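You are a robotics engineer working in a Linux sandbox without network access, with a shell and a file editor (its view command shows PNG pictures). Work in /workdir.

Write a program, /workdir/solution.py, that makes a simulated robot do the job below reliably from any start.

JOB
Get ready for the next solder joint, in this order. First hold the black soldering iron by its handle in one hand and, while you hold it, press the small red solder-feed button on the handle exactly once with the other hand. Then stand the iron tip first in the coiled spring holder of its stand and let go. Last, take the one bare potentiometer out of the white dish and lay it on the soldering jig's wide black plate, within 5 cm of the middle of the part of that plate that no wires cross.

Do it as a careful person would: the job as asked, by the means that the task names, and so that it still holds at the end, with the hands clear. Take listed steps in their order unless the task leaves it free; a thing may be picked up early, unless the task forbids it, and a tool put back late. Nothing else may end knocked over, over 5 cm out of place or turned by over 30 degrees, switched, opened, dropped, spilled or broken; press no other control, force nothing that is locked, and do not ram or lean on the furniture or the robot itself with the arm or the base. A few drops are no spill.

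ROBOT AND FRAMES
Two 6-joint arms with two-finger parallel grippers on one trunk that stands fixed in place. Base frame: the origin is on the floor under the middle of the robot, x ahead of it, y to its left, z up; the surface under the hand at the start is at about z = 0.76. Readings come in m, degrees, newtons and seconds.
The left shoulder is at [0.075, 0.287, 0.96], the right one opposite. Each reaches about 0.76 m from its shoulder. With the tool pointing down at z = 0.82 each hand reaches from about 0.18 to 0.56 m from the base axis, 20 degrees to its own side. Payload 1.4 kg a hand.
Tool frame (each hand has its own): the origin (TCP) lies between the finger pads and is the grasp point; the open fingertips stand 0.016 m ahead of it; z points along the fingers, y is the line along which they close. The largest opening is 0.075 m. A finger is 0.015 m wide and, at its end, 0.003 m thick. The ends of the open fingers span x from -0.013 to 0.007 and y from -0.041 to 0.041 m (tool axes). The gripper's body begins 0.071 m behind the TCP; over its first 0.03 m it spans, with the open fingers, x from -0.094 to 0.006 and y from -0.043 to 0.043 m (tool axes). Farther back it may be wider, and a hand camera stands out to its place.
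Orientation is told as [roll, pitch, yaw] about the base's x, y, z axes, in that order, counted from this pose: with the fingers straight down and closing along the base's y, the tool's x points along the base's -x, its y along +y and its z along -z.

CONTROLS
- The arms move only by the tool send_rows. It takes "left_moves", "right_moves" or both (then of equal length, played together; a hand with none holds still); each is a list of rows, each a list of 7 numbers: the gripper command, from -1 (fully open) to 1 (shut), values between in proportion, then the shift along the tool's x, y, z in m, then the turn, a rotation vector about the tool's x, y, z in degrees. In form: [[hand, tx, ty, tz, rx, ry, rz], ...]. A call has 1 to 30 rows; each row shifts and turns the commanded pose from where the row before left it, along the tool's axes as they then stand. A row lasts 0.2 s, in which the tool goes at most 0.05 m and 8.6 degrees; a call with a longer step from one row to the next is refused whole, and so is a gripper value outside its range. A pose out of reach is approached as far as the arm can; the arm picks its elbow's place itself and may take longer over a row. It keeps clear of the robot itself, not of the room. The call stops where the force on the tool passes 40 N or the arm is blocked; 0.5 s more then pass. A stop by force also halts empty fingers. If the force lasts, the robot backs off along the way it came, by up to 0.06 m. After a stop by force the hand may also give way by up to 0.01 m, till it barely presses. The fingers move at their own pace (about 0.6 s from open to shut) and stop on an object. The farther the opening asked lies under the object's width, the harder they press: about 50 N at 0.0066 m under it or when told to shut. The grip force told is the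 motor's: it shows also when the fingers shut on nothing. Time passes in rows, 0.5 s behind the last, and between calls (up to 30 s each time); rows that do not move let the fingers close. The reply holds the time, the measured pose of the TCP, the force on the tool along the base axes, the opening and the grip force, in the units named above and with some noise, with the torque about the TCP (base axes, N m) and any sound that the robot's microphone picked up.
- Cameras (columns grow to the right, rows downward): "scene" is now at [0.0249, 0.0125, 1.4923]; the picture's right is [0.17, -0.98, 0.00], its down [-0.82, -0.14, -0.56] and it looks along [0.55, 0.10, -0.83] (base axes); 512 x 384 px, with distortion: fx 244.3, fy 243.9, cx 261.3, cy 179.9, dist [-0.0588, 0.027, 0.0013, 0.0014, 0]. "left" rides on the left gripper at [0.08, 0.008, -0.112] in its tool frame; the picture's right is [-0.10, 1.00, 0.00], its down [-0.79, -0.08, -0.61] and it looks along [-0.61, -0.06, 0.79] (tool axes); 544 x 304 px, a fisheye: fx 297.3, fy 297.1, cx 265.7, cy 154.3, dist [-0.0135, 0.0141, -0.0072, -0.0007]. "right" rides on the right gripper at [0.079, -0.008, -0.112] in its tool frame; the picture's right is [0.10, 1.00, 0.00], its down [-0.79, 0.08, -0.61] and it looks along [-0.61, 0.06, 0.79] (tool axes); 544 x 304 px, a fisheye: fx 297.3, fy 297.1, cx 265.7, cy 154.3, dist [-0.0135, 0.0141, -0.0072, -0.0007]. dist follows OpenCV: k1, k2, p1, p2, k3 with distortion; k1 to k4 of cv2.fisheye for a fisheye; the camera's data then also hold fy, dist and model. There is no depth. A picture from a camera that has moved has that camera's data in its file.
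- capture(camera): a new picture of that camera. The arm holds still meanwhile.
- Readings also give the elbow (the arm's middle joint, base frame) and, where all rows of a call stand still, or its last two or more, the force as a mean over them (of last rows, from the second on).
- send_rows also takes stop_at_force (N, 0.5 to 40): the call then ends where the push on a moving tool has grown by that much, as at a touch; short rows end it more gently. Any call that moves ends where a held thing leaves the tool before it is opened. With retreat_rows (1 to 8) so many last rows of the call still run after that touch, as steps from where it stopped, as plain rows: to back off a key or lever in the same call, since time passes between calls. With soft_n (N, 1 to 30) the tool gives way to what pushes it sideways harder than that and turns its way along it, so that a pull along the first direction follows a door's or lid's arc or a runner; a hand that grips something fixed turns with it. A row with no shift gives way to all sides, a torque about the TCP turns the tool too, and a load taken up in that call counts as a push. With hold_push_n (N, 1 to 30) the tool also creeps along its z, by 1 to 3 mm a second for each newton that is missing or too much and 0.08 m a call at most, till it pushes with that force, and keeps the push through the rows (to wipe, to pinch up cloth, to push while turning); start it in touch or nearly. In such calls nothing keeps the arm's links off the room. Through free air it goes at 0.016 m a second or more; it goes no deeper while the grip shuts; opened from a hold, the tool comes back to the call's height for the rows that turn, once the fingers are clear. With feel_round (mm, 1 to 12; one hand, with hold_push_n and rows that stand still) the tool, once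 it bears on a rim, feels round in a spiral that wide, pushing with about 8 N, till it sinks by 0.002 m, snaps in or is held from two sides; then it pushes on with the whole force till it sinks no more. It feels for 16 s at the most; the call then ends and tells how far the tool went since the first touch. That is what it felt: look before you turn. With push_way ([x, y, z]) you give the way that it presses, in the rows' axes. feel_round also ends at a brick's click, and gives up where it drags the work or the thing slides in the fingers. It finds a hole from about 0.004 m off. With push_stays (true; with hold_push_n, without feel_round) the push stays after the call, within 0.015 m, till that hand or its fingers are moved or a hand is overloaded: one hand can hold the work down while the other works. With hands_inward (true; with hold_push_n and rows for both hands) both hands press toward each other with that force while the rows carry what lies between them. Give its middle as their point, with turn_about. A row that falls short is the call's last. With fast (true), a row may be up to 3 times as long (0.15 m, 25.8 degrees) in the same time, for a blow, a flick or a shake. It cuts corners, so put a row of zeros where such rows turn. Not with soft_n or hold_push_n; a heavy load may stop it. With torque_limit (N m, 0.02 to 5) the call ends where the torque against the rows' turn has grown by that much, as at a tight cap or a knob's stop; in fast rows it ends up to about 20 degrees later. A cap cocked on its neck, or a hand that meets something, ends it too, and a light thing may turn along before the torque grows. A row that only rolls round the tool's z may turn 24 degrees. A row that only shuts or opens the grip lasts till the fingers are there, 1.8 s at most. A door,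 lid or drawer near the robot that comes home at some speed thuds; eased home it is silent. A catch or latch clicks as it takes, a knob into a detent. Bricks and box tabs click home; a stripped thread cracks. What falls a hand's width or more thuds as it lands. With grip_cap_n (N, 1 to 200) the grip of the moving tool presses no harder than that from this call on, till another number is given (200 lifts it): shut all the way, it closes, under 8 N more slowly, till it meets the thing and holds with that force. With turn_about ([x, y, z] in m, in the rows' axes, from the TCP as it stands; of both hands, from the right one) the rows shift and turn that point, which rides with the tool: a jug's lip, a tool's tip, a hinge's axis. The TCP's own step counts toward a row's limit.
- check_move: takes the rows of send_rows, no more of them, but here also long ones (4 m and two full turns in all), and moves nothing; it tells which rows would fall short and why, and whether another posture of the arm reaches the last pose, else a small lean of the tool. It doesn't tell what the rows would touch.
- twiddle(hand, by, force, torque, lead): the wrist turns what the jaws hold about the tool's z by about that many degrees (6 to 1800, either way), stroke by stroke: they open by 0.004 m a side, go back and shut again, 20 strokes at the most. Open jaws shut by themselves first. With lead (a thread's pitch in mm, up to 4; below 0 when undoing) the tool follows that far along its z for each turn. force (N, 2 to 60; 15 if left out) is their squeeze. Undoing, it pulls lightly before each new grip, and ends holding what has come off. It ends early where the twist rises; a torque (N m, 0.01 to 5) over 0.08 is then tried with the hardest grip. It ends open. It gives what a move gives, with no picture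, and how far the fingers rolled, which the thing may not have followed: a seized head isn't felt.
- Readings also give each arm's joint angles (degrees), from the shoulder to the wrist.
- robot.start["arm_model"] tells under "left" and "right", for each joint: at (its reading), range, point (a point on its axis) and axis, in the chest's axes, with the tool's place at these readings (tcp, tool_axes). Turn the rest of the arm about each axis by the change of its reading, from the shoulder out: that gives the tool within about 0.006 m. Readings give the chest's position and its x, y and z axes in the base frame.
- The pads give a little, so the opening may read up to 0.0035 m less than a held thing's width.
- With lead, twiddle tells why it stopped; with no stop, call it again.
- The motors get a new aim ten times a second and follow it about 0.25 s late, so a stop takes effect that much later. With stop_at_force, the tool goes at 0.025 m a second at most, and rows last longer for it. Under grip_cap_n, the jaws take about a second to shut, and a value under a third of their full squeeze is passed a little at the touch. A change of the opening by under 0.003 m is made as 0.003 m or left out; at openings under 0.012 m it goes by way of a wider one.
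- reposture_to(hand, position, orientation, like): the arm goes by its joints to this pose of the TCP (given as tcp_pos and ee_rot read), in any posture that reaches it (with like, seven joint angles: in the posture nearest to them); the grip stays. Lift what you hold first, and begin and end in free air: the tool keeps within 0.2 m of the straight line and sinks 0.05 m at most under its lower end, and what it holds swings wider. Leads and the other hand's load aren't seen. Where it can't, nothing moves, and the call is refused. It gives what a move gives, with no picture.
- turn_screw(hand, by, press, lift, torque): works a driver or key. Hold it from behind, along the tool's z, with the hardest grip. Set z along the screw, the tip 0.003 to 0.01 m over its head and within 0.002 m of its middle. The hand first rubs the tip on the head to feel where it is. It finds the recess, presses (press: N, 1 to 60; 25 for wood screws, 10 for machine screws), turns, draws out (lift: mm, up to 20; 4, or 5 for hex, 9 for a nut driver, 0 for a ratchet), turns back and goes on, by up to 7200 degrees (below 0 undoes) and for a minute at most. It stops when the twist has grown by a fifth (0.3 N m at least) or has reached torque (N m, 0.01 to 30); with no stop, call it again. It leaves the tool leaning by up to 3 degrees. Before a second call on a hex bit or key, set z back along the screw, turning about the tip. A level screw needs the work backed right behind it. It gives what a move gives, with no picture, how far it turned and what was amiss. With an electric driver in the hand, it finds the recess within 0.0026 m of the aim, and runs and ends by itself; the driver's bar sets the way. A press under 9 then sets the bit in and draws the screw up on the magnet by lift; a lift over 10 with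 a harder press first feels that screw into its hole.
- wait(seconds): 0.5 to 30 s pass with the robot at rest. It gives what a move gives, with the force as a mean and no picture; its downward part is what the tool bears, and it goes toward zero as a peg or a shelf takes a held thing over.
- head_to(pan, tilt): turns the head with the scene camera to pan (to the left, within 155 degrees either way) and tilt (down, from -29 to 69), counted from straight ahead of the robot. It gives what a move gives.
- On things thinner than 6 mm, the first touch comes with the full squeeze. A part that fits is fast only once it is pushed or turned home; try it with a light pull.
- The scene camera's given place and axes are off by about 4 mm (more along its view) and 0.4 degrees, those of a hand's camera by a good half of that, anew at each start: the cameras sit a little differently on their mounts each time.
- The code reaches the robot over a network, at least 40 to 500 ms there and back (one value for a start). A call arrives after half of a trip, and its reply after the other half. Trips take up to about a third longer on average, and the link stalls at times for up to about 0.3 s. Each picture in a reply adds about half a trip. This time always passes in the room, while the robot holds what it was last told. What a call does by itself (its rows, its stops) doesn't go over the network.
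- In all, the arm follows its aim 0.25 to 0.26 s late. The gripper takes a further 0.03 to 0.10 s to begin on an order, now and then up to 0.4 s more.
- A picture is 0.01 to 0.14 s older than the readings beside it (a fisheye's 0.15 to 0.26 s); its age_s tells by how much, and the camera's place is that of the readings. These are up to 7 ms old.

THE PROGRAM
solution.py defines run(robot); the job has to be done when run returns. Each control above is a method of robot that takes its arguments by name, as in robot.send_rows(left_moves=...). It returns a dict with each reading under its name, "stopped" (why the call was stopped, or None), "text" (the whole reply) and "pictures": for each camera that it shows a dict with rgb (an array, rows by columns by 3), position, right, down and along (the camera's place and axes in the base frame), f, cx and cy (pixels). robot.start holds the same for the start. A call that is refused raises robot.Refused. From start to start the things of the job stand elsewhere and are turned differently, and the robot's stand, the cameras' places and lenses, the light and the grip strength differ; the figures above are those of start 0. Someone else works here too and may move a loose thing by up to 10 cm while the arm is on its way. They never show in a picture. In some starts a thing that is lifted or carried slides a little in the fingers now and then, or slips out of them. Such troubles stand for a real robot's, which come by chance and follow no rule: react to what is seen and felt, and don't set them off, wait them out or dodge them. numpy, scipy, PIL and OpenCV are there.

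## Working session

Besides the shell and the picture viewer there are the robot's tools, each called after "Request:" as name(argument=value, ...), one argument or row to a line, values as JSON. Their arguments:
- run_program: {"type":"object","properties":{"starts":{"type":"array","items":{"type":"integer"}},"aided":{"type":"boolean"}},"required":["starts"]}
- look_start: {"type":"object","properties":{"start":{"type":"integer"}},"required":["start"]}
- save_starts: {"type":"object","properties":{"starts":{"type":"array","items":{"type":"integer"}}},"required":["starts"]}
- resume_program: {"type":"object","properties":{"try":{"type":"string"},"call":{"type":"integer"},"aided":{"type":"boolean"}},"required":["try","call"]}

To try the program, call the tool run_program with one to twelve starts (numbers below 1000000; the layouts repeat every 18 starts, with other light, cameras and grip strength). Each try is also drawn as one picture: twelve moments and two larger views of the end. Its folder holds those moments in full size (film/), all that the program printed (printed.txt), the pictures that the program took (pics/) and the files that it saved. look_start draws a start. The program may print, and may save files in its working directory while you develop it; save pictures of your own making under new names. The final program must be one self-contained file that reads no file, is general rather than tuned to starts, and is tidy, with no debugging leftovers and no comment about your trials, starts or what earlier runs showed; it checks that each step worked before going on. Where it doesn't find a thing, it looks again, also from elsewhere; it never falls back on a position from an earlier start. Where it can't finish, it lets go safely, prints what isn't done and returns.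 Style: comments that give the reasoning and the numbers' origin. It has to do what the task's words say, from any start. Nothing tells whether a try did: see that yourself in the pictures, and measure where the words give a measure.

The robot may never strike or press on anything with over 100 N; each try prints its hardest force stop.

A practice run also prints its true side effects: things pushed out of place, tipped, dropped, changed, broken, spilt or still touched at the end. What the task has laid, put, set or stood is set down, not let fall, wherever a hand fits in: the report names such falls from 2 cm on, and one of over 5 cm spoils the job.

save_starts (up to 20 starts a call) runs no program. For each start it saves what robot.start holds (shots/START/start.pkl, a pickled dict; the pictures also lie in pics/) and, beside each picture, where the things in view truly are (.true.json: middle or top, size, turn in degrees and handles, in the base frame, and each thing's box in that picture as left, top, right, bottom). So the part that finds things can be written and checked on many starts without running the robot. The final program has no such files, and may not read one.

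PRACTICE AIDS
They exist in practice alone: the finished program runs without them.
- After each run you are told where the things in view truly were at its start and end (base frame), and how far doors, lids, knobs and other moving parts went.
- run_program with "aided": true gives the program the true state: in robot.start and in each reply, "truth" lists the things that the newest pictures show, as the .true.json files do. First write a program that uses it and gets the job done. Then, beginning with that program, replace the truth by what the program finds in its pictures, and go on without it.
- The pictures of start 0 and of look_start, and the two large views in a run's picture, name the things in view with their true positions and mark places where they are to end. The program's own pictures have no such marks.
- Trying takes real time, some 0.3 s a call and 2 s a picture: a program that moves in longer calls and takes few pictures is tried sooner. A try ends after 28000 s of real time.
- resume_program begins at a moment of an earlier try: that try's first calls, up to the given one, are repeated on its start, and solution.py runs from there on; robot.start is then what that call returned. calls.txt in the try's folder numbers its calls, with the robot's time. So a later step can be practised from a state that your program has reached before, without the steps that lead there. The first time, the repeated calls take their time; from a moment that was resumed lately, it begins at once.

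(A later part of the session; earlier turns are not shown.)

```bash
cd /workdir; cat src/b_vision.py
```

```text
# ------------------------------------------------------------------------------ vision
# Light and exposure vary, so brightness is only compared by ratios (differences of logs).

def shade(rgb):
    """Log brightness. Green parts black things best from the green mat."""
    return np.log(rgb[..., 1] + 6)


def redness(rgb):
    """About 0 for grey, 0.2 for brass or cardboard, 0.4 and more for the button."""
    red, other = rgb[..., 0], np.maximum(rgb[..., 1], rgb[..., 2])
    return np.maximum(red - other, 0) / (red + other + 12)


def greenness(rgb):
    """About 0 for grey, 0.3 and more for the mat."""
    return (rgb[..., 1] - rgb[..., 0]) / (rgb[..., 1] + rgb[..., 0] + 12)


class TopView:
    """A picture redrawn from above on a level plane, where shapes have their true sizes."""

    def __init__(self, picture, middle, half, z, step):
        self.step = step
        nx, ny = (np.broadcast_to(half, 2) / step).astype(int)
        x, y = np.mgrid[-nx:nx + 1, -ny:ny + 1] * step
        self.points = np.stack([x + middle[0], y + middle[1], np.full(x.shape, z)], -1)
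        self.picture = picture
        self.rgb, free = picture.sample(self.points)
        self.seen = (free > 0.99).astype(np.float32)

    def stencil(self, half, degrees=0.0):
        """Coordinates along and across a heading, from which to cut shapes."""
        n = int(half / self.step) + 1
        x, y = np.mgrid[-n:n + 1, -n:n + 1] * self.step
        c, s, _ = level(degrees)
        return c * x + s * y, c * y - s * x

    def mean(self, image, shape):
        """The image's mean over the shape put at each point; NaN if mostly unseen."""
        kernel = shape.astype(np.float32) / shape.sum()
        total, part = (cv2.filter2D(a.astype(np.float32), -1, kernel,
                                    borderType=cv2.BORDER_CONSTANT)
                       for a in (image * self.seen, self.seen))
        return np.where(part > 0.3, total / np.maximum(part, 0.3), np.nan)

    def ring(self, image, inner, outer, sectors=8):
        """The means over the sectors of a ring round each point."""
        u, v = self.stencil(outer)
        sector = (np.arctan2(v, u) / (2 * np.pi) * sectors + 0.5) % sectors // 1
        band = within(np.hypot(u, v), inner, outer)
        return np.array([self.mean(image, band & (sector == i)) for i in range(sectors)])

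    def disc(self, image, radius):
        return self.mean(image, np.hypot(*self.stencil(radius)) <= radius)

    def middle(self, weight):
        return np.average(self.points.reshape(-1, 3), 0, weight.ravel() + 1e-12)

    def peaks(self, score, least, apart=0.03):
        """The indices of the score's local peaks over `least`, best first."""
        score = np.nan_to_num(score, nan=-9.0).astype(np.float32)
        size = 2 * int(apart / self.step) + 1
        top = (score == cv2.dilate(score, np.ones((size, size)))) & (score > least)
        return sorted(map(tuple, np.argwhere(top)), key=lambda index: -score[index])


def within(values, low, high):
    return (values >= low) & (values <= high)


def bench_view(picture, z, step):
    """All of the bench that an arm can reach."""
    return TopView(picture, (0.47, 0.0), (0.33, 0.56), z, step)


def iron_fit(picture, button, degrees):
    """How well an iron with this button fits each heading; about 1 at best.

    The handle is black from 0.085 behind the button to 0.018 before it and 0.019 wide, and
    the feed hose adds 0.007 on its left. A bright band and a brass nut lie 0.02 to 0.05 ahead.
    """
    ahead = np.array([level(d) for d in degrees])[:, None, None]
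    left = np.cross(UP, ahead)

    def strip(along, across, measure=shade):
        points = (button - UP * BUTTON_OVER_AXIS + ahead * np.array(along)[:, None, None]
                  + left * np.array(across)[:, None])
        rgb, free = picture.sample(points.reshape(len(degrees), -1, 3))
        return np.where(free > 0.99, measure(rgb), np.nan).reshape(points.shape[:-1]).mean(-1)

    def vote(step):
        # The mat is 0.5 brighter than the handle; white paper counts no more than that.
        return np.nan_to_num(np.clip(step / 0.5, -1, 1), nan=0.2).mean(-1)

    handle = np.r_[-0.085:-0.012:0.004, 0.012:0.018:0.003]
    black = strip(handle, [-0.0075, -0.005, -0.002, 0.002, 0.005])
    beside_button = np.fmin(black[:, -3], black[:, -1])[:, None]
    return (-0.5 * vote(np.maximum(strip(handle, [0.0], greenness) - 0.12, 0) * 3)
            + 0.4 * vote(strip(handle, [-0.012, -0.014]) - black)
            + 0.2 * vote(strip(handle, [0.020, 0.023]) - black)
            + 0.3 * vote(0.5 - 1.5 * abs(black - beside_button))
            + 0.2 * vote(strip([0.023, 0.025, 0.040, 0.044, 0.048], [-0.002, 0.002]) - beside_button))


def find_irons(view, degrees=np.arange(0.0, 360.0, 1.5)):
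    """Red spots on black handles in a view at the button's height: (place, heading), best first."""
    red = redness(view.rgb)
    spot = view.disc(red, 0.004) - np.sort(np.nan_to_num(view.ring(red, 0.011, 0.016)), 0)[-3]
    found = []
    for i, j in view.peaks(spot, 0.07, apart=0.012)[:60]:
        n = int(0.011 / view.step)
        near = np.s_[max(i - n, 0):i + n + 1, max(j - n, 0):j + n + 1]
        weight = np.clip(red[near] - red[near].max() / 2, 0, 0.08) * view.seen[near] + 1e-9
        place = np.average(view.points[near].reshape(-1, 3), 0, weight.ravel())
        fit = iron_fit(view.picture, place, degrees)
        best = degrees[np.argmax(fit)]
        # The fit's top is a few degrees wide: take its middle.
        off = (degrees - best + 180) % 360 - 180
        weight = np.clip(fit - fit.max() + 0.06, 0, None) * (abs(off) < 15)
        found.append((fit.max() + min(spot[i, j], 0.3), place, best + np.average(off, 0, weight)))
    return [(place, degrees) for score, place, degrees in sorted(found, key=lambda f: -f[0])
            if score > 0.9]


def find_mouth(view):
    """The coil's mouth in a view at its height: a very black disc with a lighter rim; or None."""
    brightness = shade(view.rgb)
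    rim = np.sort(view.ring(brightness, 0.014, 0.020), 0)[:3].mean(0)
    core = view.disc(brightness, 0.009)
    # It lies 1.8 and more under its rim and 2.7 under the paper; a spool's hole under 1.5.
    black = core < np.percentile(brightness[view.seen > 0], 97) - 1.9
    for index in view.peaks(np.where(black, rim - core, np.nan), 1.2)[:1]:
        near = np.linalg.norm(view.points - view.points[index], axis=-1) < 0.016
        weight = np.clip((rim[index] + core[index]) / 2 - brightness, 0, 0.4) * near
        return view.middle(weight)
    return None


def find_dish(view):
    """The weighing dish: a pale, even floor in a rim of 0.148 by 0.105. (middle, heading) or None."""
    brightness = shade(view.rgb)
    slope = [cv2.Sobel(brightness, -1, *order) / 8 for order in ((0, 1), (1, 0))]
    # White on beige, the rim changes by only 0.04 a step: no edge counts for more.
    rough = np.minimum(np.hypot(*slope) / 0.04, 1)
    pale = brightness - np.percentile(brightness, 95)
    headings, scores = np.arange(0, 180, 7.5), []
    for degrees in headings:
        u, v = view.stencil(0.1, degrees)
        c, s, _ = level(degrees)
        along, across = (np.minimum(abs(a * slope[0] + b * slope[1]) / 0.04, 1)
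                         for a, b in ((c, s), (-s, c)))
        sides = [view.mean(along, (abs(u - end) < 0.006) & (abs(v) < 0.04))
                 for end in (-0.071, 0.071)]
        sides += [view.mean(across, (abs(v - end) < 0.006) & (abs(u) < 0.06))
                  for end in (-0.05, 0.05)]
        floor = (abs(u) < 0.056) & (abs(v) < 0.034)
        score = np.min(sides, 0) - view.mean(rough, floor)
        scores.append(np.where(view.mean(pale, floor) > -0.35, score, -1))
    scores = np.nan_to_num(scores, nan=-1)
    # The rim of a real dish scores 0.4 and more.
    for index in view.peaks(scores.max(0), 0.28)[:1]:
        return view.points[index], headings[scores.argmax(0)[index]]
    return None


def find_pots(picture, middle, half, z=POT_Z):
    """Specks like a bare potentiometer round a place: (place, score), best first.

    Such a speck has edges in all directions within 0.011, even ground round it and no red or
    yellow wire. A hand's camera scores the potentiometer 0.35 and more, the head 0.15 and more.
    """
    view = TopView(picture, middle, half + 0.025, z, 0.001)
    brightness = cv2.GaussianBlur(shade(view.rgb + 20), (0, 0), 0.8)
    gx, gy = np.gradient(brightness)
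    slope = np.hypot(gx, gy) + 1e-9
    edges = np.clip((slope - 0.012) / 0.036, 0, 1) * cv2.erode(view.seen, np.ones((5, 5)))
    one_way = np.hypot(*(view.disc(edges * part / slope ** 2, 0.011)
                         for part in (gx * gx - gy * gy, 2 * gx * gy)))
    round_about = np.sort(np.nan_to_num(view.ring(edges, 0.017, 0.023)), 0)[3:-1].mean(0)
    wires = 12 * view.disc(np.maximum(redness(view.rgb) - 0.1, 0), 0.018)
    score = view.disc(edges, 0.011) - one_way - round_about - wires
    found = []
    for index in view.peaks(score, 0.1, 0.015):
        place = view.middle(edges * (np.linalg.norm(view.points - view.points[index], axis=-1) < 0.014))
        if np.linalg.norm(flat(place - middle)) < half:
            found.append((place, score[index]))
    return found


def find_plate(picture):
    """The middle of the wire-free part of the jig's plate, or None.

    The plate is black, 0.088 by 0.186, with the jig's amber strip beside one long edge.
    """
    view = bench_view(picture, PLATE_Z, 0.004)
    brightness = shade(view.rgb)
    dark = (brightness < np.percentile(brightness, 95) - 0.55) & (greenness(view.rgb) < 0.15)
    amber = np.clip((view.rgb[..., 0] - view.rgb[..., 2]) / (view.rgb.sum(-1) + 18) / 0.2, 0, 1)
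    headings, scores = np.arange(0, 360, 7.5), []
    for degrees in headings:
        u, v = view.stencil(0.15, degrees)
        long, wide = abs(u) < 0.09, abs(v) < 0.044
        scores.append(view.mean(dark, long & wide)
                      - 0.5 * view.mean(dark, long & within(abs(v), 0.048, 0.06))
                      - 0.3 * view.mean(dark, wide & within(abs(u), 0.097, 0.11))
                      + 0.7 * view.mean(amber, long & within(v, 0.072, 0.105)))
    scores = np.nan_to_num(scores, nan=-1)
    # The jig scores about 1.4, other black things without a red or amber neighbour under 1.
    for index in view.peaks(scores.max(0), 1.1):
        middle, ahead = view.points[index], level(headings[scores.argmax(0)[index]])
        along, across = np.arange(-0.093, 0.094, 0.002), np.arange(-0.036, 0.037, 0.003)
        face = middle + along[:, None, None] * ahead + across[:, None] * np.cross(UP, ahead)
        red = redness(picture.sample(face)[0]).mean(1)
        ends = np.r_[along[0], along[red > np.percentile(red, 30) + 0.04], along[-1]]
        longest = np.argmax(np.diff(ends))
        if np.diff(ends)[longest] > 0.085:
            return middle + ahead * ends[longest:longest + 2].mean()
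    return None


def plate_below(picture, place):
    """Whether a hand's camera sees the black plate all round this place."""
    view = TopView(picture, place, 0.022, PLATE_Z, 0.002)
    dark = shade(view.rgb) < np.percentile(shade(picture.rgb), 95) - 0.55
    share = np.average(dark & (greenness(view.rgb) < 0.15), weights=view.seen + 1e-9)
    log("plate share", share, view.seen.mean())
    return share > 0.5


def flow(before, after):
    """By which pixels the room's corners have shifted between two pictures of a hand's camera."""
    # Local contrast alone is compared, since the exposure may have changed.
    a, b = (np.uint8(np.clip(128 + 150 * (cv2.GaussianBlur(x, (0, 0), 1.2)
                                          - cv2.GaussianBlur(x, (0, 0), 8)), 0, 255))
            for x in (shade(before.rgb + 15), shade(after.rgb + 15)))
    room = cv2.erode(np.uint8(before.free), np.ones((21, 21)))
    corners = cv2.goodFeaturesToTrack(a, 60, 0.02, 15, mask=room, blockSize=7)
    if corners is None:
        return np.zeros((1, 2))
    return (cv2.calcOpticalFlowPyrLK(a, b, corners, None)[0] - corners)[:, 0]


def red_spot(picture, expected, slack):
    """The button's pixels, at most `slack` from where it is expected, as a mask; or None."""
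    rgb = cv2.GaussianBlur(picture.rgb, (0, 0), 0.8)
    # The wires are red too, but thin: the opening takes them out.
    red = ((redness(rgb) > 0.24) & (rgb[..., 1] < 1.35 * rgb[..., 2] + 6)).astype(np.uint8)
    red = cv2.morphologyEx(red, cv2.MORPH_OPEN, np.ones((3, 3)))
    _, labels, stats, middles = cv2.connectedComponentsWithStats(red)
    near = np.linalg.norm(middles - picture.pixel(expected), axis=1) < slack
    # The red switches on the bench are farther off, and so look smaller than the button.
    areas = np.r_[0, (stats[:, cv2.CC_STAT_AREA] * near)[1:]]
    return labels == areas.argmax() if areas.max() >= 25 else None


def pixels_of(mask):
    return np.argwhere(mask)[:, ::-1].astype(float)


# The iron's front, as rods: from and to (m ahead of the button), radius, and how far each
# end lies to the left. They are the handle, nut, barrel, tip, hose and the solder's feed tube.
IRON_RODS = [(-0.08, 0.036, 0.0095, 0, 0), (0.036, 0.050, 0.006, 0, 0),
             (0.050, 0.100, 0.0027, 0, 0), (0.100, 0.113, 0.001, 0, 0),
             (-0.08, 0.052, 0.003, 0.013, 0.013), (0.052, 0.104, 0.0015, 0.013, 0.003)]


def what_changed(empty, picture, plane):
    """On a grid of points: 1 where something has come into view, -1 where not, 0 if unknown."""
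    (then, free), (now, _) = empty.sample(plane), picture.sample(plane)
    then, now = (cv2.GaussianBlur(np.log(rgb + 15), (0, 0), 0.8) for rgb in (then, now))
    # Exposure and the hand's soft shadow change whole rows alike.
    gain = np.median(now - then, axis=1, keepdims=True).astype(np.float32)
    then += cv2.blur(gain, (1, 61)).reshape(-1, 1, 3)
    # A hand's camera may have crept by a pixel, the head's has not.
    slack = np.ones((3, 3) if picture.fisheye else (1, 1))
    change = np.maximum(now - cv2.dilate(then, slack), cv2.erode(then, slack) - now).max(-1)
    change = np.clip((change - 0.14) / 0.08, -1, 1)    # grain stays under 0.08
    # Before black things the black handle changes nothing.
    black = then.max(-1) < np.log(np.percentile(empty.rgb, 95) / 5 + 15)
    return np.where(black & (change < 0), 0.2 * change, change) * (free > 0.99)


def sight_iron(empty, picture, mouth, tip_height, reach, left, length):
    """The upright iron as one camera sees it over the coil.

    The iron is what has changed since the picture `empty`. Both are redrawn on the upright
    plane through the mouth that faces the camera, and the iron's outline is laid on the change,
    with its tip within `reach` of `tip_height`. Returns the plane's level axis, the iron's offset
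    along it at the mouth's height, its lean (m for each m of height), the tip's height over the
    mouth, and how well it matched (1 at best, 0 with no iron).
    """
    step, leans = 0.001, np.arange(-0.36, 0.361, 0.015)
    sight = mouth - picture.place
    across, away = unit(np.cross(sight, UP)), unit(flat(sight))
    steep = -sight[2] / np.linalg.norm(flat(sight))
    # Seen from above, the holding fingers hide more of the iron's length.
    up, side = np.mgrid[-0.012:length - 0.025 * steep:step, -0.03:0.0301:step]
    rods = np.full(up.shape, np.inf)
    for start, end, radius, left_start, left_end in IRON_RODS:
        for s in np.linspace(0, 1, 80):
            off = left * (left_start + s * (left_end - left_start))
            height = TIP_AHEAD - (start + s * (end - start)) + off @ away * steep
            rods = np.minimum(rods, np.hypot(side - off @ across, (up - height) / steep) - radius)
    # Blur widens the change by about a pixel. A band round the outline has to be unchanged.
    edge = 1.1 * np.linalg.norm(sight) / picture.focal[0]
    outline = np.float32(np.clip((edge - rods) / 0.001, -1, 1) * (rods < edge + 0.006))
    body = np.maximum(outline, 0)

    height, side = np.mgrid[tip_height - reach - 0.012:tip_height + reach + length:step,
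                            -0.12:0.1201:step]
    change = what_changed(empty, picture, mouth + height[..., None] * UP + side[..., None] * across)
    change = np.float32(change * (height > (MOUTH_RADIUS + 0.003) * steep))    # not the coil
    scores = []
    for lean in leans:
        shear = np.float32([[1, -lean, -lean * height[0, 0] / step - 40], [0, 1, 0]])
        upright = cv2.warpAffine(change, shear, (161, len(change)))
        agreed, known, shown = (
            cv2.matchTemplate(a, b, cv2.TM_CCORR)[:int(2 * reach / step)]
            for a, b in ((upright, outline), (abs(upright), abs(outline)), (upright, body)))
        # Behind a finger nothing disagrees with the outline, so a quarter of it has to show.
        scores.append(np.minimum(agreed / (known + 0.05 * abs(outline).sum()),
                                 4 * shown / body.sum()))
    scores = np.array(scores)
    top = np.clip(scores - scores.max() + 0.03, 0, None)
    lean, rise, offset = (np.average(grid, weights=top) for grid in np.indices(scores.shape))
    sight_iron.debug = (change, outline, height, scores)
    return (across, offset * step - 0.05, np.interp(lean, np.arange(len(leans)), leans),
            tip_height - reach + rise * step, scores.max())
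```

```bash
cd /workdir; ./v 042_start168 | cut -c1-220 | head -120
```

```text
== /workdir/runs/034_start22
[c4 p1 t4.6] head iron [ 0.4261 -0.2265  0.784 ] 111.5
[c8 p3 t9.0] look iron [ 0.4199 -0.2299  0.784 ] 109.6
[c12 p5 t12.1] hover iron [ 0.4231 -0.2319  0.784 ] 112.2
[c24 p5 t23.2] creep [19.2 16.2 14.6 12.4  9.9  7.9  5.8  3.7  0.3  0.  -0.1]
[c27 p7 t24.4] before grip 0.04661 0.001308
[c28 p7 t26.0] gap 0.0248
[c30 p7 t28.2] press at [ 0.4376 -0.2754  0.91  ] 80 0
[c34 p9 t31.1] in hand [0.0461 0.0039 0.001 ] button [ 0.4504 -0.2323  0.9198]
[c40 p11 t41.1] left sees [ 0.4608 -0.2167  0.9095] [ 0.5115 -0.6837 -0.5205]
[c47 p15 t45.8] hover [-2.7805 -2.4981 28.9722] share 0
[c55 p19 t50.2] hover [ 0.7446  0.2052 27.8553] share 0.00289
[c65 p24 t55.9] hover [ 1.0207  0.5852 26.6282] share 0.00578
[c72 p28 t59.5] hover [ 1.3799  1.1464 28.319 ] share 0.6488
[c72 p28 t59.5] joints [ 63.2  52.8  76.3 -19.4 119.6 -79.8] [-7.3 22.8 94.5 61.9 80.5 92.4] -1
[c76 p28 t66.0]   *  ['heard: click']
[c78 p29 t67.3] S A1 clicks 0 1 0 [0.0016] off [ 0.5 -8.  10.2] right [-0.3 -0.1 -0.1] left [ -2.4   4.6 -14.5] 2.6 0
[c81 p29 t71.1]   *  ['heard: click, click']
[c83 p30 t72.7] S A2 clicks 0 2 0 [0.0008] off [ 5.  -6.5 13.3] right [-0.6 -1.3 -0.6] left [ 0.6 -0.8  6.3] 1.2 0.0462
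[c85 p30 t76.7]   *  ['heard: click']
[c87 p31 t78.0] S A1 clicks 0 1 0 [0.0019] off [-0.2 -7.2 13.3] right [-0.4  0.2 -0.2] left [ -2.5   5.7 -18.1] 2.6 0
[c90 p31 t81.7]   *  ['heard: click, click']
[c92 p32 t83.0] S A2 clicks 0 2 0 [-0.0] off [ 2.9 -5.6 13.4] right [-0.3 -1.1 -0.6] left [ 0.6 -0.6  7. ] 1.2 0.0466
[c96 p32 t89.4]   *  ['heard: click']
[c98 p33 t90.7] S A1 clicks 0 1 0 [0.0017] off [ 1.3 -6.7 11.6] right [-0.9  0.3  0. ] left [ -3.3   4.7 -16.5] 2.6 0
[c102 p33 t95.7]   *  ['heard: click']
[c104 p34 t96.8] S A2 clicks 0 1 0 [0.0005] off [ 2.2 -2.3 10.5] right [-0.9 -1.4 -1.1] left [ 0.5 -1.1  4.9] 1.2 0.0414
[c108 p34 t103.2]   *  ['heard: click']
[c110 p35 t104.5] S A1 clicks 0 1 0 [0.0014] off [ 2.2 -4.5 12.4] right [-0.1  0.   0. ] left [ -2.8   6.3 -17.5] 2.6 0
[c114 p35 t109.4]   *  ['heard: click, click']
[c116 p36 t110.7] S A2 clicks 0 2 0 [0.0008] off [ 0.9 -3.4 12.3] right [-0.8 -1.7 -1.1] left [ 0.8 -0.4  3.6] 1.2 0.0444
[c122 p37 t118.5] S A1 clicks 0 0 0 [0.0011] off [-0.2 -4.2 12.4] right [-0.1  0.  -0.1] left [ -2.5   5.6 -17.7] 2.7 0
[c130 p37 t130.4]   *  ['heard: click, click, click']
[c132 p38 t131.7] S B1 clicks 0 3 0 [0.0006] off [ 4.2 -3.7 10.7] right [-1.2 -0.4 -0.7] left [ 0.6 -1.2  2.4] 3.2 0.0333
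[c135 p38 t135.4]   *  ['heard: click']
[c137 p39 t136.8] S B2 clicks 0 1 0 [0.001] off [ 2.9 -4.5 12.7] right [-0.4 -0.7 -0.4] left [ 0.1 -0.4  1.2] 1.2 0.0307
[c140 p39 t143.0]   *  ['heard: click']
[c142 p40 t144.3] S B1 clicks 0 1 0 [0.0008] off [ 2.7 -4.6 12.5] right [-0.5 -0.2  0. ] left [ 0.4 -0.1  1.8] 3.6 0.0303
[c146 p40 t149.1]   *  ['heard: click']
[c148 p41 t150.2] S B2 clicks 0 1 0 [0.0007] off [ 0.5 -3.5  9.5] right [-0.5 -0.3  0. ] left [-0.5 -1.7  3. ] 1 0.0363
[c152 p42 t156.2] S B1 clicks 0 0 0 [-0.0] off [-0.3 -4.9 11.5] right [-0.1  0.2  0. ] left [ 0.3 -1.   2.9] 3.3 0.0329
[c156 p42 t161.0]   *  ['heard: click']
[c158 p43 t162.3] S B2 clicks 0 1 0 [0.0005] off [ 1.3 -3.9 10.8] right [-0.7 -0.4 -0.5] left [ 0.6 -0.5  2.1] 1 0.0337
[c162 p43 t169.6]   *  ['heard: click, click, click']
[c164 p44 t170.8] S B1 clicks 0 3 0 [0.0006] off [ 3.  -4.9 11.8] right [-0.5  0.4 -0.6] left [ 0.1 -0.6  1.9] 3.4 0.0318
[c168 p44 t175.7]   *  ['heard: click, click']
[c170 p45 t176.8] S B2 clicks 0 2 0 [-0.0] off [ 2.1 -5.1 12. ] right [-1.  -0.5 -0.4] left [ 0.3 -0.2  3.5] 1 0.0303
[c174 p45 t184.0]   *  ['heard: click, click, click, click']
[c176 p46 t185.3] S B1 clicks 0 4 0 [0.001] off [-1.1 -4.  11.4] right [-0.9  0.  -0.2] left [0.2 0.  1.2] 3.4 0.0337
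[c180 p46 t190.2]   *  ['heard: click']
[c182 p47 t191.6] S B2 clicks 0 1 0 [0.0002] off [ 0.4 -3.3 12.3] right [-0.7 -0.3 -0.6] left [ 0.9 -0.3  2.8] 1.2 0.03
== /workdir/runs/034_start32
[c4 p1 t4.2] head iron [ 0.4166 -0.198   0.784 ] 112.6
[c8 p3 t9.0] look iron [ 0.3998 -0.1947  0.784 ] 111.4
[c12 p5 t12.2] hover iron [ 0.4015 -0.1978  0.784 ] 112.3
[c26 p5 t25.0] creep [19.6 17.  16.  13.9 11.7  9.4  7.7  5.5  2.1  0.7  0.6  0.4]
[c29 p7 t26.2] before grip 0.0469 0.0002175
[c30 p7 t27.6] gap 0.0246
[c32 p7 t29.8] press at [ 0.4191 -0.2432  0.91  ] 80 0
[c38 p10 t34.0] in hand [0.0473 0.0018 0.0012] button [ 0.4325 -0.1977  0.9174]
[c43 p12 t43.2] left sees [ 0.4393 -0.1929  0.9172] [ 0.5051 -0.7511 -0.4252]
[c53 p17 t50.4] hover [-1.7503 -2.1908 28.3408] share 0.006075
[c60 p21 t54.2] hover [ 0.7544  0.9562 28.3739] share 0.2819
[c60 p21 t54.2] joints [ 64.1  41.6  93.7 -25.5 120.3 -79.6] [ -2.1  18.8 100.6  59.   80.8  97.5] -1
[c64 p21 t60.9]   *  ['heard: click']
[c66 p22 t62.3] S A1 clicks 0 1 0 [0.002] off [ 2.1 -3.6  8.5] right [-0.2 -0.1 -0.2] left [ -1.9   3.  -12.2] 2.6 0
[c70 p22 t67.1]   *  ['heard: click']
[c72 p23 t68.3] S A2 clicks 0 1 0 [0.0005] off [ 4.5 -6.7 13.3] right [-0.3 -1.4 -0.6] left [ 0.5 -1.2  7.8] 1 0.0469
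[c75 p23 t73.6]   *  ['heard: click']
[c77 p24 t75.0] S A1 clicks 0 1 0 [0.002] off [ 1.6 -6.1 13.3] right [-0.4 -0.1  0. ] left [ -2.2   4.5 -17.2] 2.7 0
[c81 p24 t79.8]   *  ['heard: click, click']
[c83 p25 t81.1] S A2 clicks 0 2 0 [0.0013] off [ 1.5 -4.8 10.2] right [-0.4 -2.2 -1.3] left [ 1.3 -1.2  5.4] 1 0.0399
[c86 p25 t86.4]   *  ['heard: click']
[c88 p26 t87.8] S A1 clicks 0 1 0 [0.002] off [ 1.6 -9.1 12.7] right [-0.5 -0.1 -0.5] left [ -3.3   4.6 -17.2] 2.6 0
[c92 p26 t92.6]   *  ['heard: click, click']
[c94 p27 t94.3] S A2 clicks 0 2 0 [0.001] off [ 1.2 -5.4 11.6] right [-0.4 -1.8 -1. ] left [ 1.  -0.6  5.7] 1 0.0426
[c98 p28 t99.7] S A1 clicks 0 0 0 [0.0009] off [ 1.7 -4.8 12.1] right [-0.2 -0.1 -0.1] left [ -2.9   3.7 -15.6] 2.6 0
[c102 p28 t104.6]   *  ['heard: click, click']
[c104 p29 t106.3] S A2 clicks 0 2 0 [0.0] off [ 2.8 -2.8 13. ] right [-0.1 -1.3 -0.8] left [ 0.8 -0.6  6. ] 1 0.0462
[c108 p29 t112.7]   *  ['heard: click']
[c110 p30 t114.1] S A1 clicks 0 1 0 [0.002] off [ 1.7 -3.7 10.9] right [-0.7  0.2 -0.3] left [ -2.4   5.3 -16.8] 2.6 0
[c118 p30 t126.5]   *  ['heard: click, click']
[c120 p31 t127.7] S B1 clicks 0 2 0 [0.001] off [ 2.3 -4.6  9.4] right [-0.9 -0.7 -0.2] left [ 0.7 -0.9  4.3] 3.2 0.0352
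[c123 p31 t131.5]   *  ['heard: click']
[c125 p32 t132.7] S B2 clicks 0 1 0 [0.0005] off [ 3.  -4.6 11.3] right [-0.6 -0.5 -0.4] left [ 0.9 -0.6  3.2] 1.2 0.0331
[c129 p32 t139.7]   *  ['heard: click, click']
[c131 p33 t140.9] S B1 clicks 0 2 0 [0.0015] off [-0.9 -3.3  8.8] right [-0.9 -0.9 -0.3] left [-0.3 -1.3  3.6] 3.2 0.0364
[c133 p33 t143.5]   *  ['heard: click']
[c135 p34 t144.7] S B2 clicks 0 1 0 [0.0001] off [ 0.5 -5.6 12.8] right [-0.6 -0.5 -0.4] left [ 0.6 -1.6  3.4] 1.2 0.0301
[c139 p34 t151.8]   *  ['heard: click, click']
[c141 p35 t153.5] S B1 clicks 0 2 0 [0.0007] off [ 0.9 -4.1 10.8] right [-0.8 -0.3 -0.4] left [ 0.7 -1.4  3.9] 3.2 0.0334
[c145 p35 t158.6]   *  ['heard: click, click']
[c147 p36 t160.0] S B2 clicks 0 2 0 [0.0005] off [ 1.8 -4.2 12.7] right [-1.1 -0.3 -0.2] left [ 0.7 -0.7  3.6] 1.2 0.03
[c152 p36 t168.4]   *  ['heard: click, click']
[c154 p37 t169.6] S B1 clicks 0 2 0 [0.0007] off [ 1.4 -3.7 10.5] right [-1.  -0.7 -0.4] left [ 1.4 -0.9  4.6] 3.2 0.0338
[c158 p37 t174.6]   *  ['heard: click']
[c160 p38 t175.9] S B2 clicks 0 1 0 [0.0007] off [-1.  -4.2 10.3] right [-1.  -0.6 -0.6] left [ 0.9 -0.7  3.5] 1 0.0351
[c164 p38 t183.4]   *  ['heard: click, click']
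[c166 p39 t185.1] S B1 clicks 0 2 0 [0.0005] off [ 3.5 -3.4 11.2] right [-0.6 -0.3 -0.5] left [ 0.1 -1.1  2.9] 3.4 0.0338
[c170 p39 t189.9]   *  ['heard: click, click']
[c172 p40 t191.3] S B2 clicks 0 2 0 [0.0013] off [ 2.5 -3.5  9.8] right [-0.9 -0.8 -0.9] left [-0.6 -0.9  1.6] 1 0.0358
== /workdir/runs/034_start36
[c4 p1 t4.8] head iron [ 0.3604 -0.2095  0.784 ] 107.5
[c8 p3 t10.1] look iron [ 0.3635 -0.2012  0.784 ] 107.5
[c12 p5 t13.8] hover iron [ 0.3579 -0.2074  0.784 ] 110.1
[c26 p5 t28.4] creep [19.  16.2 14.1 12.1 10.2  7.9  5.5  2.8  1.5 -0.8 -1.4 -1.7]
[c29 p7 t29.9] before grip 0.04734 0.0006102
[c30 p7 t31.8] gap 0.0246
[c32 p7 t34.2] press at [ 0.3736 -0.2512  0.91  ] 80 0
[c36 p9 t37.4] in hand [0.0481 0.0054 0.0014] button [ 0.3894 -0.207   0.9165]
[c43 p12 t48.9] left sees [ 0.3847 -0.2107  0.9183] [ 0.4444 -0.7822 -0.4369]
[c51 p16 t55.2] hover [-0.6451 -0.6372 28.4722] share 0.00313
[c58 p20 t60.0] hover [ 0.0545 -0.8999 28.7451] share 0.7402
[c58 p20 t60.0] joints [ 71.2  40.9  94.5 -24.2 127.2 -76.5] [ -4.2   9.2 113.   56.5  80.8  95.6] -1
[c62 p20 t67.1]   *  ['heard: click']
[c64 p21 t68.7] S A1 clicks 0 1 0 [0.0015] off [ 4.  -7.4 11.1] right [0.2 0.  0.1] left [ -2.7   5.  -15.9] 2.7 0
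[c67 p21 t72.7]   *  ['heard: click, click']
[c69 p22 t74.3] S A2 clicks 0 2 0 [0.0009] off [ 2.2 -7.1 13.5] right [-0.2 -1.1 -0.8] left [ 0.4 -1.2  4.6] 1.1 0.0471
[c71 p22 t78.6]   *  ['heard: click']
[c73 p23 t80.2] S A1 clicks 0 1 0 [0.0013] off [ 0.9 -8.3 13.2] right [-0.5  0.8  0.3] left [ -3.    6.1 -17.7] 2.8 0./v: line 3: printf: 042_start168: invalid octal number
```

```bash
cd /workdir; cut -c1-200 runs/042_start168/dev.txt | head -40; for s in 102 138 156 174 192 90 91 92 93 94 95; do echo == $s; grep -E "left sees|drop|heard|While|hover \[" runs/042_start$s/dev.txt | cut -c1-160; done
```

```text
[c4 p1 t5.7] head iron [ 0.3045 -0.3183  0.784 ] 73.41
[c8 p3 t11.9] look iron [ 0.3033 -0.3162  0.784 ] 74.08
[c12 p5 t16.6] hover iron [ 0.3029 -0.3202  0.784 ] 73.21
[c24 p5 t31.7] creep [16.7 14.6 12.7 10.2  7.4  5.5  3.6  1.4  1.2  1.1]
[c27 p7 t33.8] before grip 0.04401 0.002613
[c28 p7 t37.8] gap 0.0253 -0.0002 [-1.5, 1.1, 6.3]
[c29 p7 t38.8] gap 0.0248
[c40 p9 t52.7] in hand [0.0451 0.0049 0.0009] button [ 0.3641 -0.2056  0.9186]
[c45 p11 t63.8] left sees [ 0.3545 -0.2185  0.9379] [ 0.429  -0.8356 -0.3431]
[c52 p15 t70.7] hover [ 1.3089  0.5319 30.1231] share 1
[c60 p19 t78.0] hover [ 2.2426  0.4847 22.7043] share 0.3346
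[c64 p19 t85.1] braced [ 0.0639 -1.297   0.0031] [ 73.9  42.9  95.8 -37.7 130.6 -78.8] [ -4.3   3.8 119.   55.5  79.6  95.6]
[c75 p19 t102.9]   *  ['heard: click']
[c77 p19 t105.9]   *  ['heard: click']
[c80 p19 t110.4] drop 0.03326
[c81 p19 t112.3] clicks 2
[c86 p20 t124.5] post [ 0.4525 -0.0608  0.9743] [ 38.6255  34.2064  67.4449  41.1092  71.4306 -22.7318]
[c94 p25 t136.0] upright [ -2.1286   1.7225 124.2496 -23.7636  55.2284  -7.0341] [ -2.1275  16.9128 136.0922 -50.7949  55.2311  -7.036 ]
[c103 p28 t150.2] measure [8.8 0.8 0. ] [ 1.  -2.8  0. ] 0.04107 match [0.86 0.84] [0.0455 0.061 ]
[c109 p31 t156.6] measure [-4.4 -1.3  0. ] [-0.  -0.3  0. ] 0.02764 match [0.79 0.87] [0.0276 0.0221]
[c111 p31 t161.2] lowered 1.036
[c112 p31 t163.9] sunk -0.02867
[c116 p34 t165.9] measure [-3.1  3.9  0. ] [-1.1 -1.5  0. ] -0.01988 match [0.69 0.87] [-0.0222 -0.0269]
[c117 p34 t169.1] sunk 1.674
[c124 p34 t177.1] creep [16.8 15.5 13.1 10.4  8.4  7.2  7.2]
[c124 p34 t177.1] short 0.0143 [1.1, 0.3, 2.1]
[c129 p35 t186.7] stands 0.0006747 -10.9 -0.06272 0.75089693
[c131 p36 t193.2] head pot [0.4788 0.1848 0.773 ]
[c135 p38 t201.8] plate share 0.05104 1.0
[c135 p38 t201.8] specks [([0.4798, 0.1738, 0.773], 0.62)]
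[c139 p40 t206.6] specks [([0.4774, 0.1732, 0.773], 0.54)]
[c139 p40 t206.6] stage 0.045 48.3 [-5.3031 -0.6778 -0.    ]
[c143 p42 t211.1] specks [([0.4751, 0.17, 0.773], 0.61)]
[c143 p42 t211.1] stage 0.028 28.3 [-2.2731 -2.1657 -0.    ]
[c147 p44 t215.5] specks [([0.4736, 0.1763, 0.773], 0.54)]
[c147 p44 t215.5] stage 0.014 14.2 [-2.0224  4.7177 -0.    ]
[c151 p46 t219.6] specks [([0.4713, 0.1792, 0.773], 0.49)]
[c151 p46 t219.6] stage 0.014 7.2 [ 1.743  3.116 -0.   ]
[c155 p48 t223.3] specks [([0.4704, 0.1802, 0.773], 0.5)]
[c155 p48 t223.3] stage 0.014 5.7 [0.355  3.0603 0.    ]
== 102
[c32 p7 t36.5] While pressing the iron's button and standing it in its coil: the fingers jammed before they met the handle.
[c68 p19 t81.0] left sees [ 0.3581 -0.2094  0.9433] [ 0.4539 -0.8259 -0.3347]
[c75 p23 t86.2] hover [ 0.0976 -0.7445 29.7728] share 0.722
[c90 p23 t106.8]   *  ['heard: click']
[c95 p23 t113.2] drop 0.03209
== 138
[c29 p7 t39.0] While pressing the iron's button and standing it in its coil: the fingers jammed before they met the handle.
[c63 p18 t88.0] left sees [ 0.3581 -0.2088  0.9414] [ 0.457 -0.826 -0.33 ]
[c70 p22 t94.7] hover [ 0.1958 -0.6902 29.7029] share 0.7872
[c84 p22 t117.2]   *  ['heard: click']
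[c89 p22 t124.3] drop 0.03438
== 156
[c30 p7 t38.8] While pressing the iron's button and standing it in its coil: the fingers jammed before they met the handle.
[c65 p18 t87.9] left sees [ 0.3561 -0.2077  0.942 ] [ 0.4452 -0.8288 -0.339 ]
[c72 p22 t94.3] hover [-0.5151 -1.0921 30.8116] share 0.524
[c89 p22 t119.8]   *  ['heard: click']
[c94 p22 t126.8] drop 0.03336
== 174
[c32 p7 t38.2] While pressing the iron's button and standing it in its coil: the fingers jammed before they met the handle.
[c67 p18 t84.3] left sees [ 0.3569 -0.2075  0.9383] [ 0.4599 -0.8157 -0.351 ]
[c75 p22 t91.0] hover [ 0.618  -0.3917 28.9295] share 0.3935
[c90 p22 t112.4]   *  ['heard: click']
[c95 p22 t119.0] drop 0.03485
== 192
[c32 p7 t44.9] While pressing the iron's button and standing it in its coil: the fingers jammed before they met the handle.
[c66 p18 t97.2] left sees [ 0.3575 -0.2077  0.9404] [ 0.4508 -0.8218 -0.3485]
[c74 p22 t105.8] hover [ 2.1113 -0.1791 28.4432] share 0.5616
[c89 p22 t130.8]   *  ['heard: click']
[c94 p22 t138.4] drop 0.03427
== 90
[c34 p9 t32.0] While pressing the iron's button and standing it in its coil: the right hand was stopped: stopped in row 4 (right hand): the held thing left the 
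[c82 p21 t80.8] left sees [ 0.3749 -0.205   0.9225] [ 0.4357 -0.7868 -0.4374]
[c90 p25 t85.8] hover [-0.1359 -2.2895 30.2585] share 0.002725
[c97 p29 t89.4] hover [-0.0622  0.3634 29.2427] share 0.008174
[c104 p33 t93.1] hover [ 0.4432 -1.3172 29.2933] share 0.8665
[c118 p33 t111.4]   *  ['heard: click']
[c123 p33 t117.4] drop 0.03233
== 91
[c46 p12 t48.7] left sees [ 0.3654 -0.2033  0.9201] [ 0.4777 -0.7617 -0.4377]
[c53 p16 t53.2] hover [-1.4934 -0.3585 27.8717] share 0.2376
[c64 p16 t68.5]   *  ['heard: click']
[c69 p16 t74.6] drop 0.02968
== 92
[c45 p11 t50.2] left sees [ 0.3611 -0.2021  0.9144] [ 0.4761 -0.7492 -0.4605]
[c53 p15 t55.7] hover [ 0.0305 -0.6969 28.8777] share 0.07789
[c60 p19 t59.5] hover [-0.5647 -1.4187 28.1509] share 0.9527
[c82 p19 t87.6]   *  ['heard: click']
[c87 p19 t93.6] drop 0.03963
== 93
[c44 p11 t50.2] left sees [ 0.3693 -0.2053  0.9195] [ 0.428  -0.7915 -0.4364]
[c52 p15 t55.8] hover [ 0.9096 -1.9078 29.8244] share 0.1499
[c69 p15 t78.6]   *  ['heard: click']
[c74 p15 t84.9] drop 0.03397
== 94
[c46 p11 t63.8] left sees [ 0.4628 -0.1841  0.9065] [ 0.531  -0.6786 -0.5076]
[c53 p15 t71.3] hover [-3.8166 -2.988  28.8752] share 0
[c60 p19 t77.7] hover [-0.1886 -0.2473 28.4039] share 0
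[c68 p23 t85.2] hover [ 0.9622 -0.2637 27.0168] share 0
[c75 p27 t91.7] hover [ 0.9018  1.3909 28.0932] share 0.2025
[c86 p27 t110.7]   *  ['heard: click']
[c91 p27 t118.2] drop 0.02926
== 95
[c32 p7 t33.1]   * stopped in row 4 (right hand): the held thing left the tool; the commanded pose is now the measured one ['heard: thud']
[c32 p7 t33.1] While pressing the iron's button and standing it in its coil: the right hand was stopped: stopped in row 4 (right hand): the held thing left the 
[c79 p18 t84.2] left sees [ 0.4711 -0.212   0.9337] [ 0.4663 -0.7961 -0.3857]
[c86 p22 t88.8] hover [-0.8901 -0.9698 29.5233] share 0.5379
[c102 p22 t110.1]   *  ['heard: click']
[c107 p22 t116.2] drop 0.03558
```

```bash
cd /workdir; cat tmp/lab.py
```

```text
# ---- press lab
class Lab(IronJob):
    def press(self):
        first=int(abs(self.lay[0][0])*1e4)%2
        for k in range(2):
            self.GAIN=(k+first)%2
            self.last=k
            IronJob0.press(self)
    def _withdraw_left(self):
        left=self.rig.left
        if getattr(self,'last',1)==0: self.last=1; self.rig.move(left, left.tcp - 0.05 * left.axes[:, 2] + 0.06 * UP)
        else: IronJob0._withdraw_left(self)
    def _stroke(self, button, axes):
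        rig, presser, holder = self.rig, self.rig.left, self.hand
        rel=(button-holder.tcp)@holder.axes
        def trav(): return ([round(t['now']*1000,1) for t in rig.reading.get('truth',[]) if t['name']=='solder feed button'] or [-1])[0]
        rig.robot.capture(camera='right')
        for k in range(4):
            if k: rig.follow({holder:[holder.bent((holder.tcp, holder.axes), [0, 0, 0, 0, nod, 0]) for nod in (2.5, 2.5, 0.8, 0)]})
            touch=holder.tcp+holder.axes@rel+0.005*UP-axes@FLANK,axes
            c0=rig.clicks
            rig.brace(presser, presser.tipped(touch, -0.016), -1); self.check_hold()
            top=presser.tcp[2]; drop=top-touch[0][2]-0.005; j0=presser.joints; r0=holder.tcp; k0=holder.joints
            rig.tip(presser,drop,10); tr=[trav()]; js=[]; cl=[rig.clicks-c0]
            further=5
            for _ in range(30):
                further-=rig.clicks>c0
                rig.tip(presser,0.0015,3); drop+=0.0015
                tr.append(trav()); cl.append(rig.clicks-c0); js.append(np.r_[presser.joints-j0,holder.joints-k0].round(1))
                if not further: break
            r1=holder.tcp
            rig.tip(presser,-drop-0.005,5)
            log('S','G%d'%self.GAIN,'dip %.0f'%np.degrees(np.arcsin(-axes[2,2])),k,'clicks',rig.clicks-c0,'max',max(tr),'drop',round(drop*1000),' '.join(f"{t}{'*'*(cl[i]-(cl[i-1] if i else 0))}" for i,t in enumerate(tr)),'| right',((r1-r0)*1000).round(1))
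            log('J',np.array(js).T.tolist())
        if not rig.clicks: raise Trouble('no click')
IronJob0=IronJob; IronJob=Lab
PotJob.attempt=lambda self: None
```

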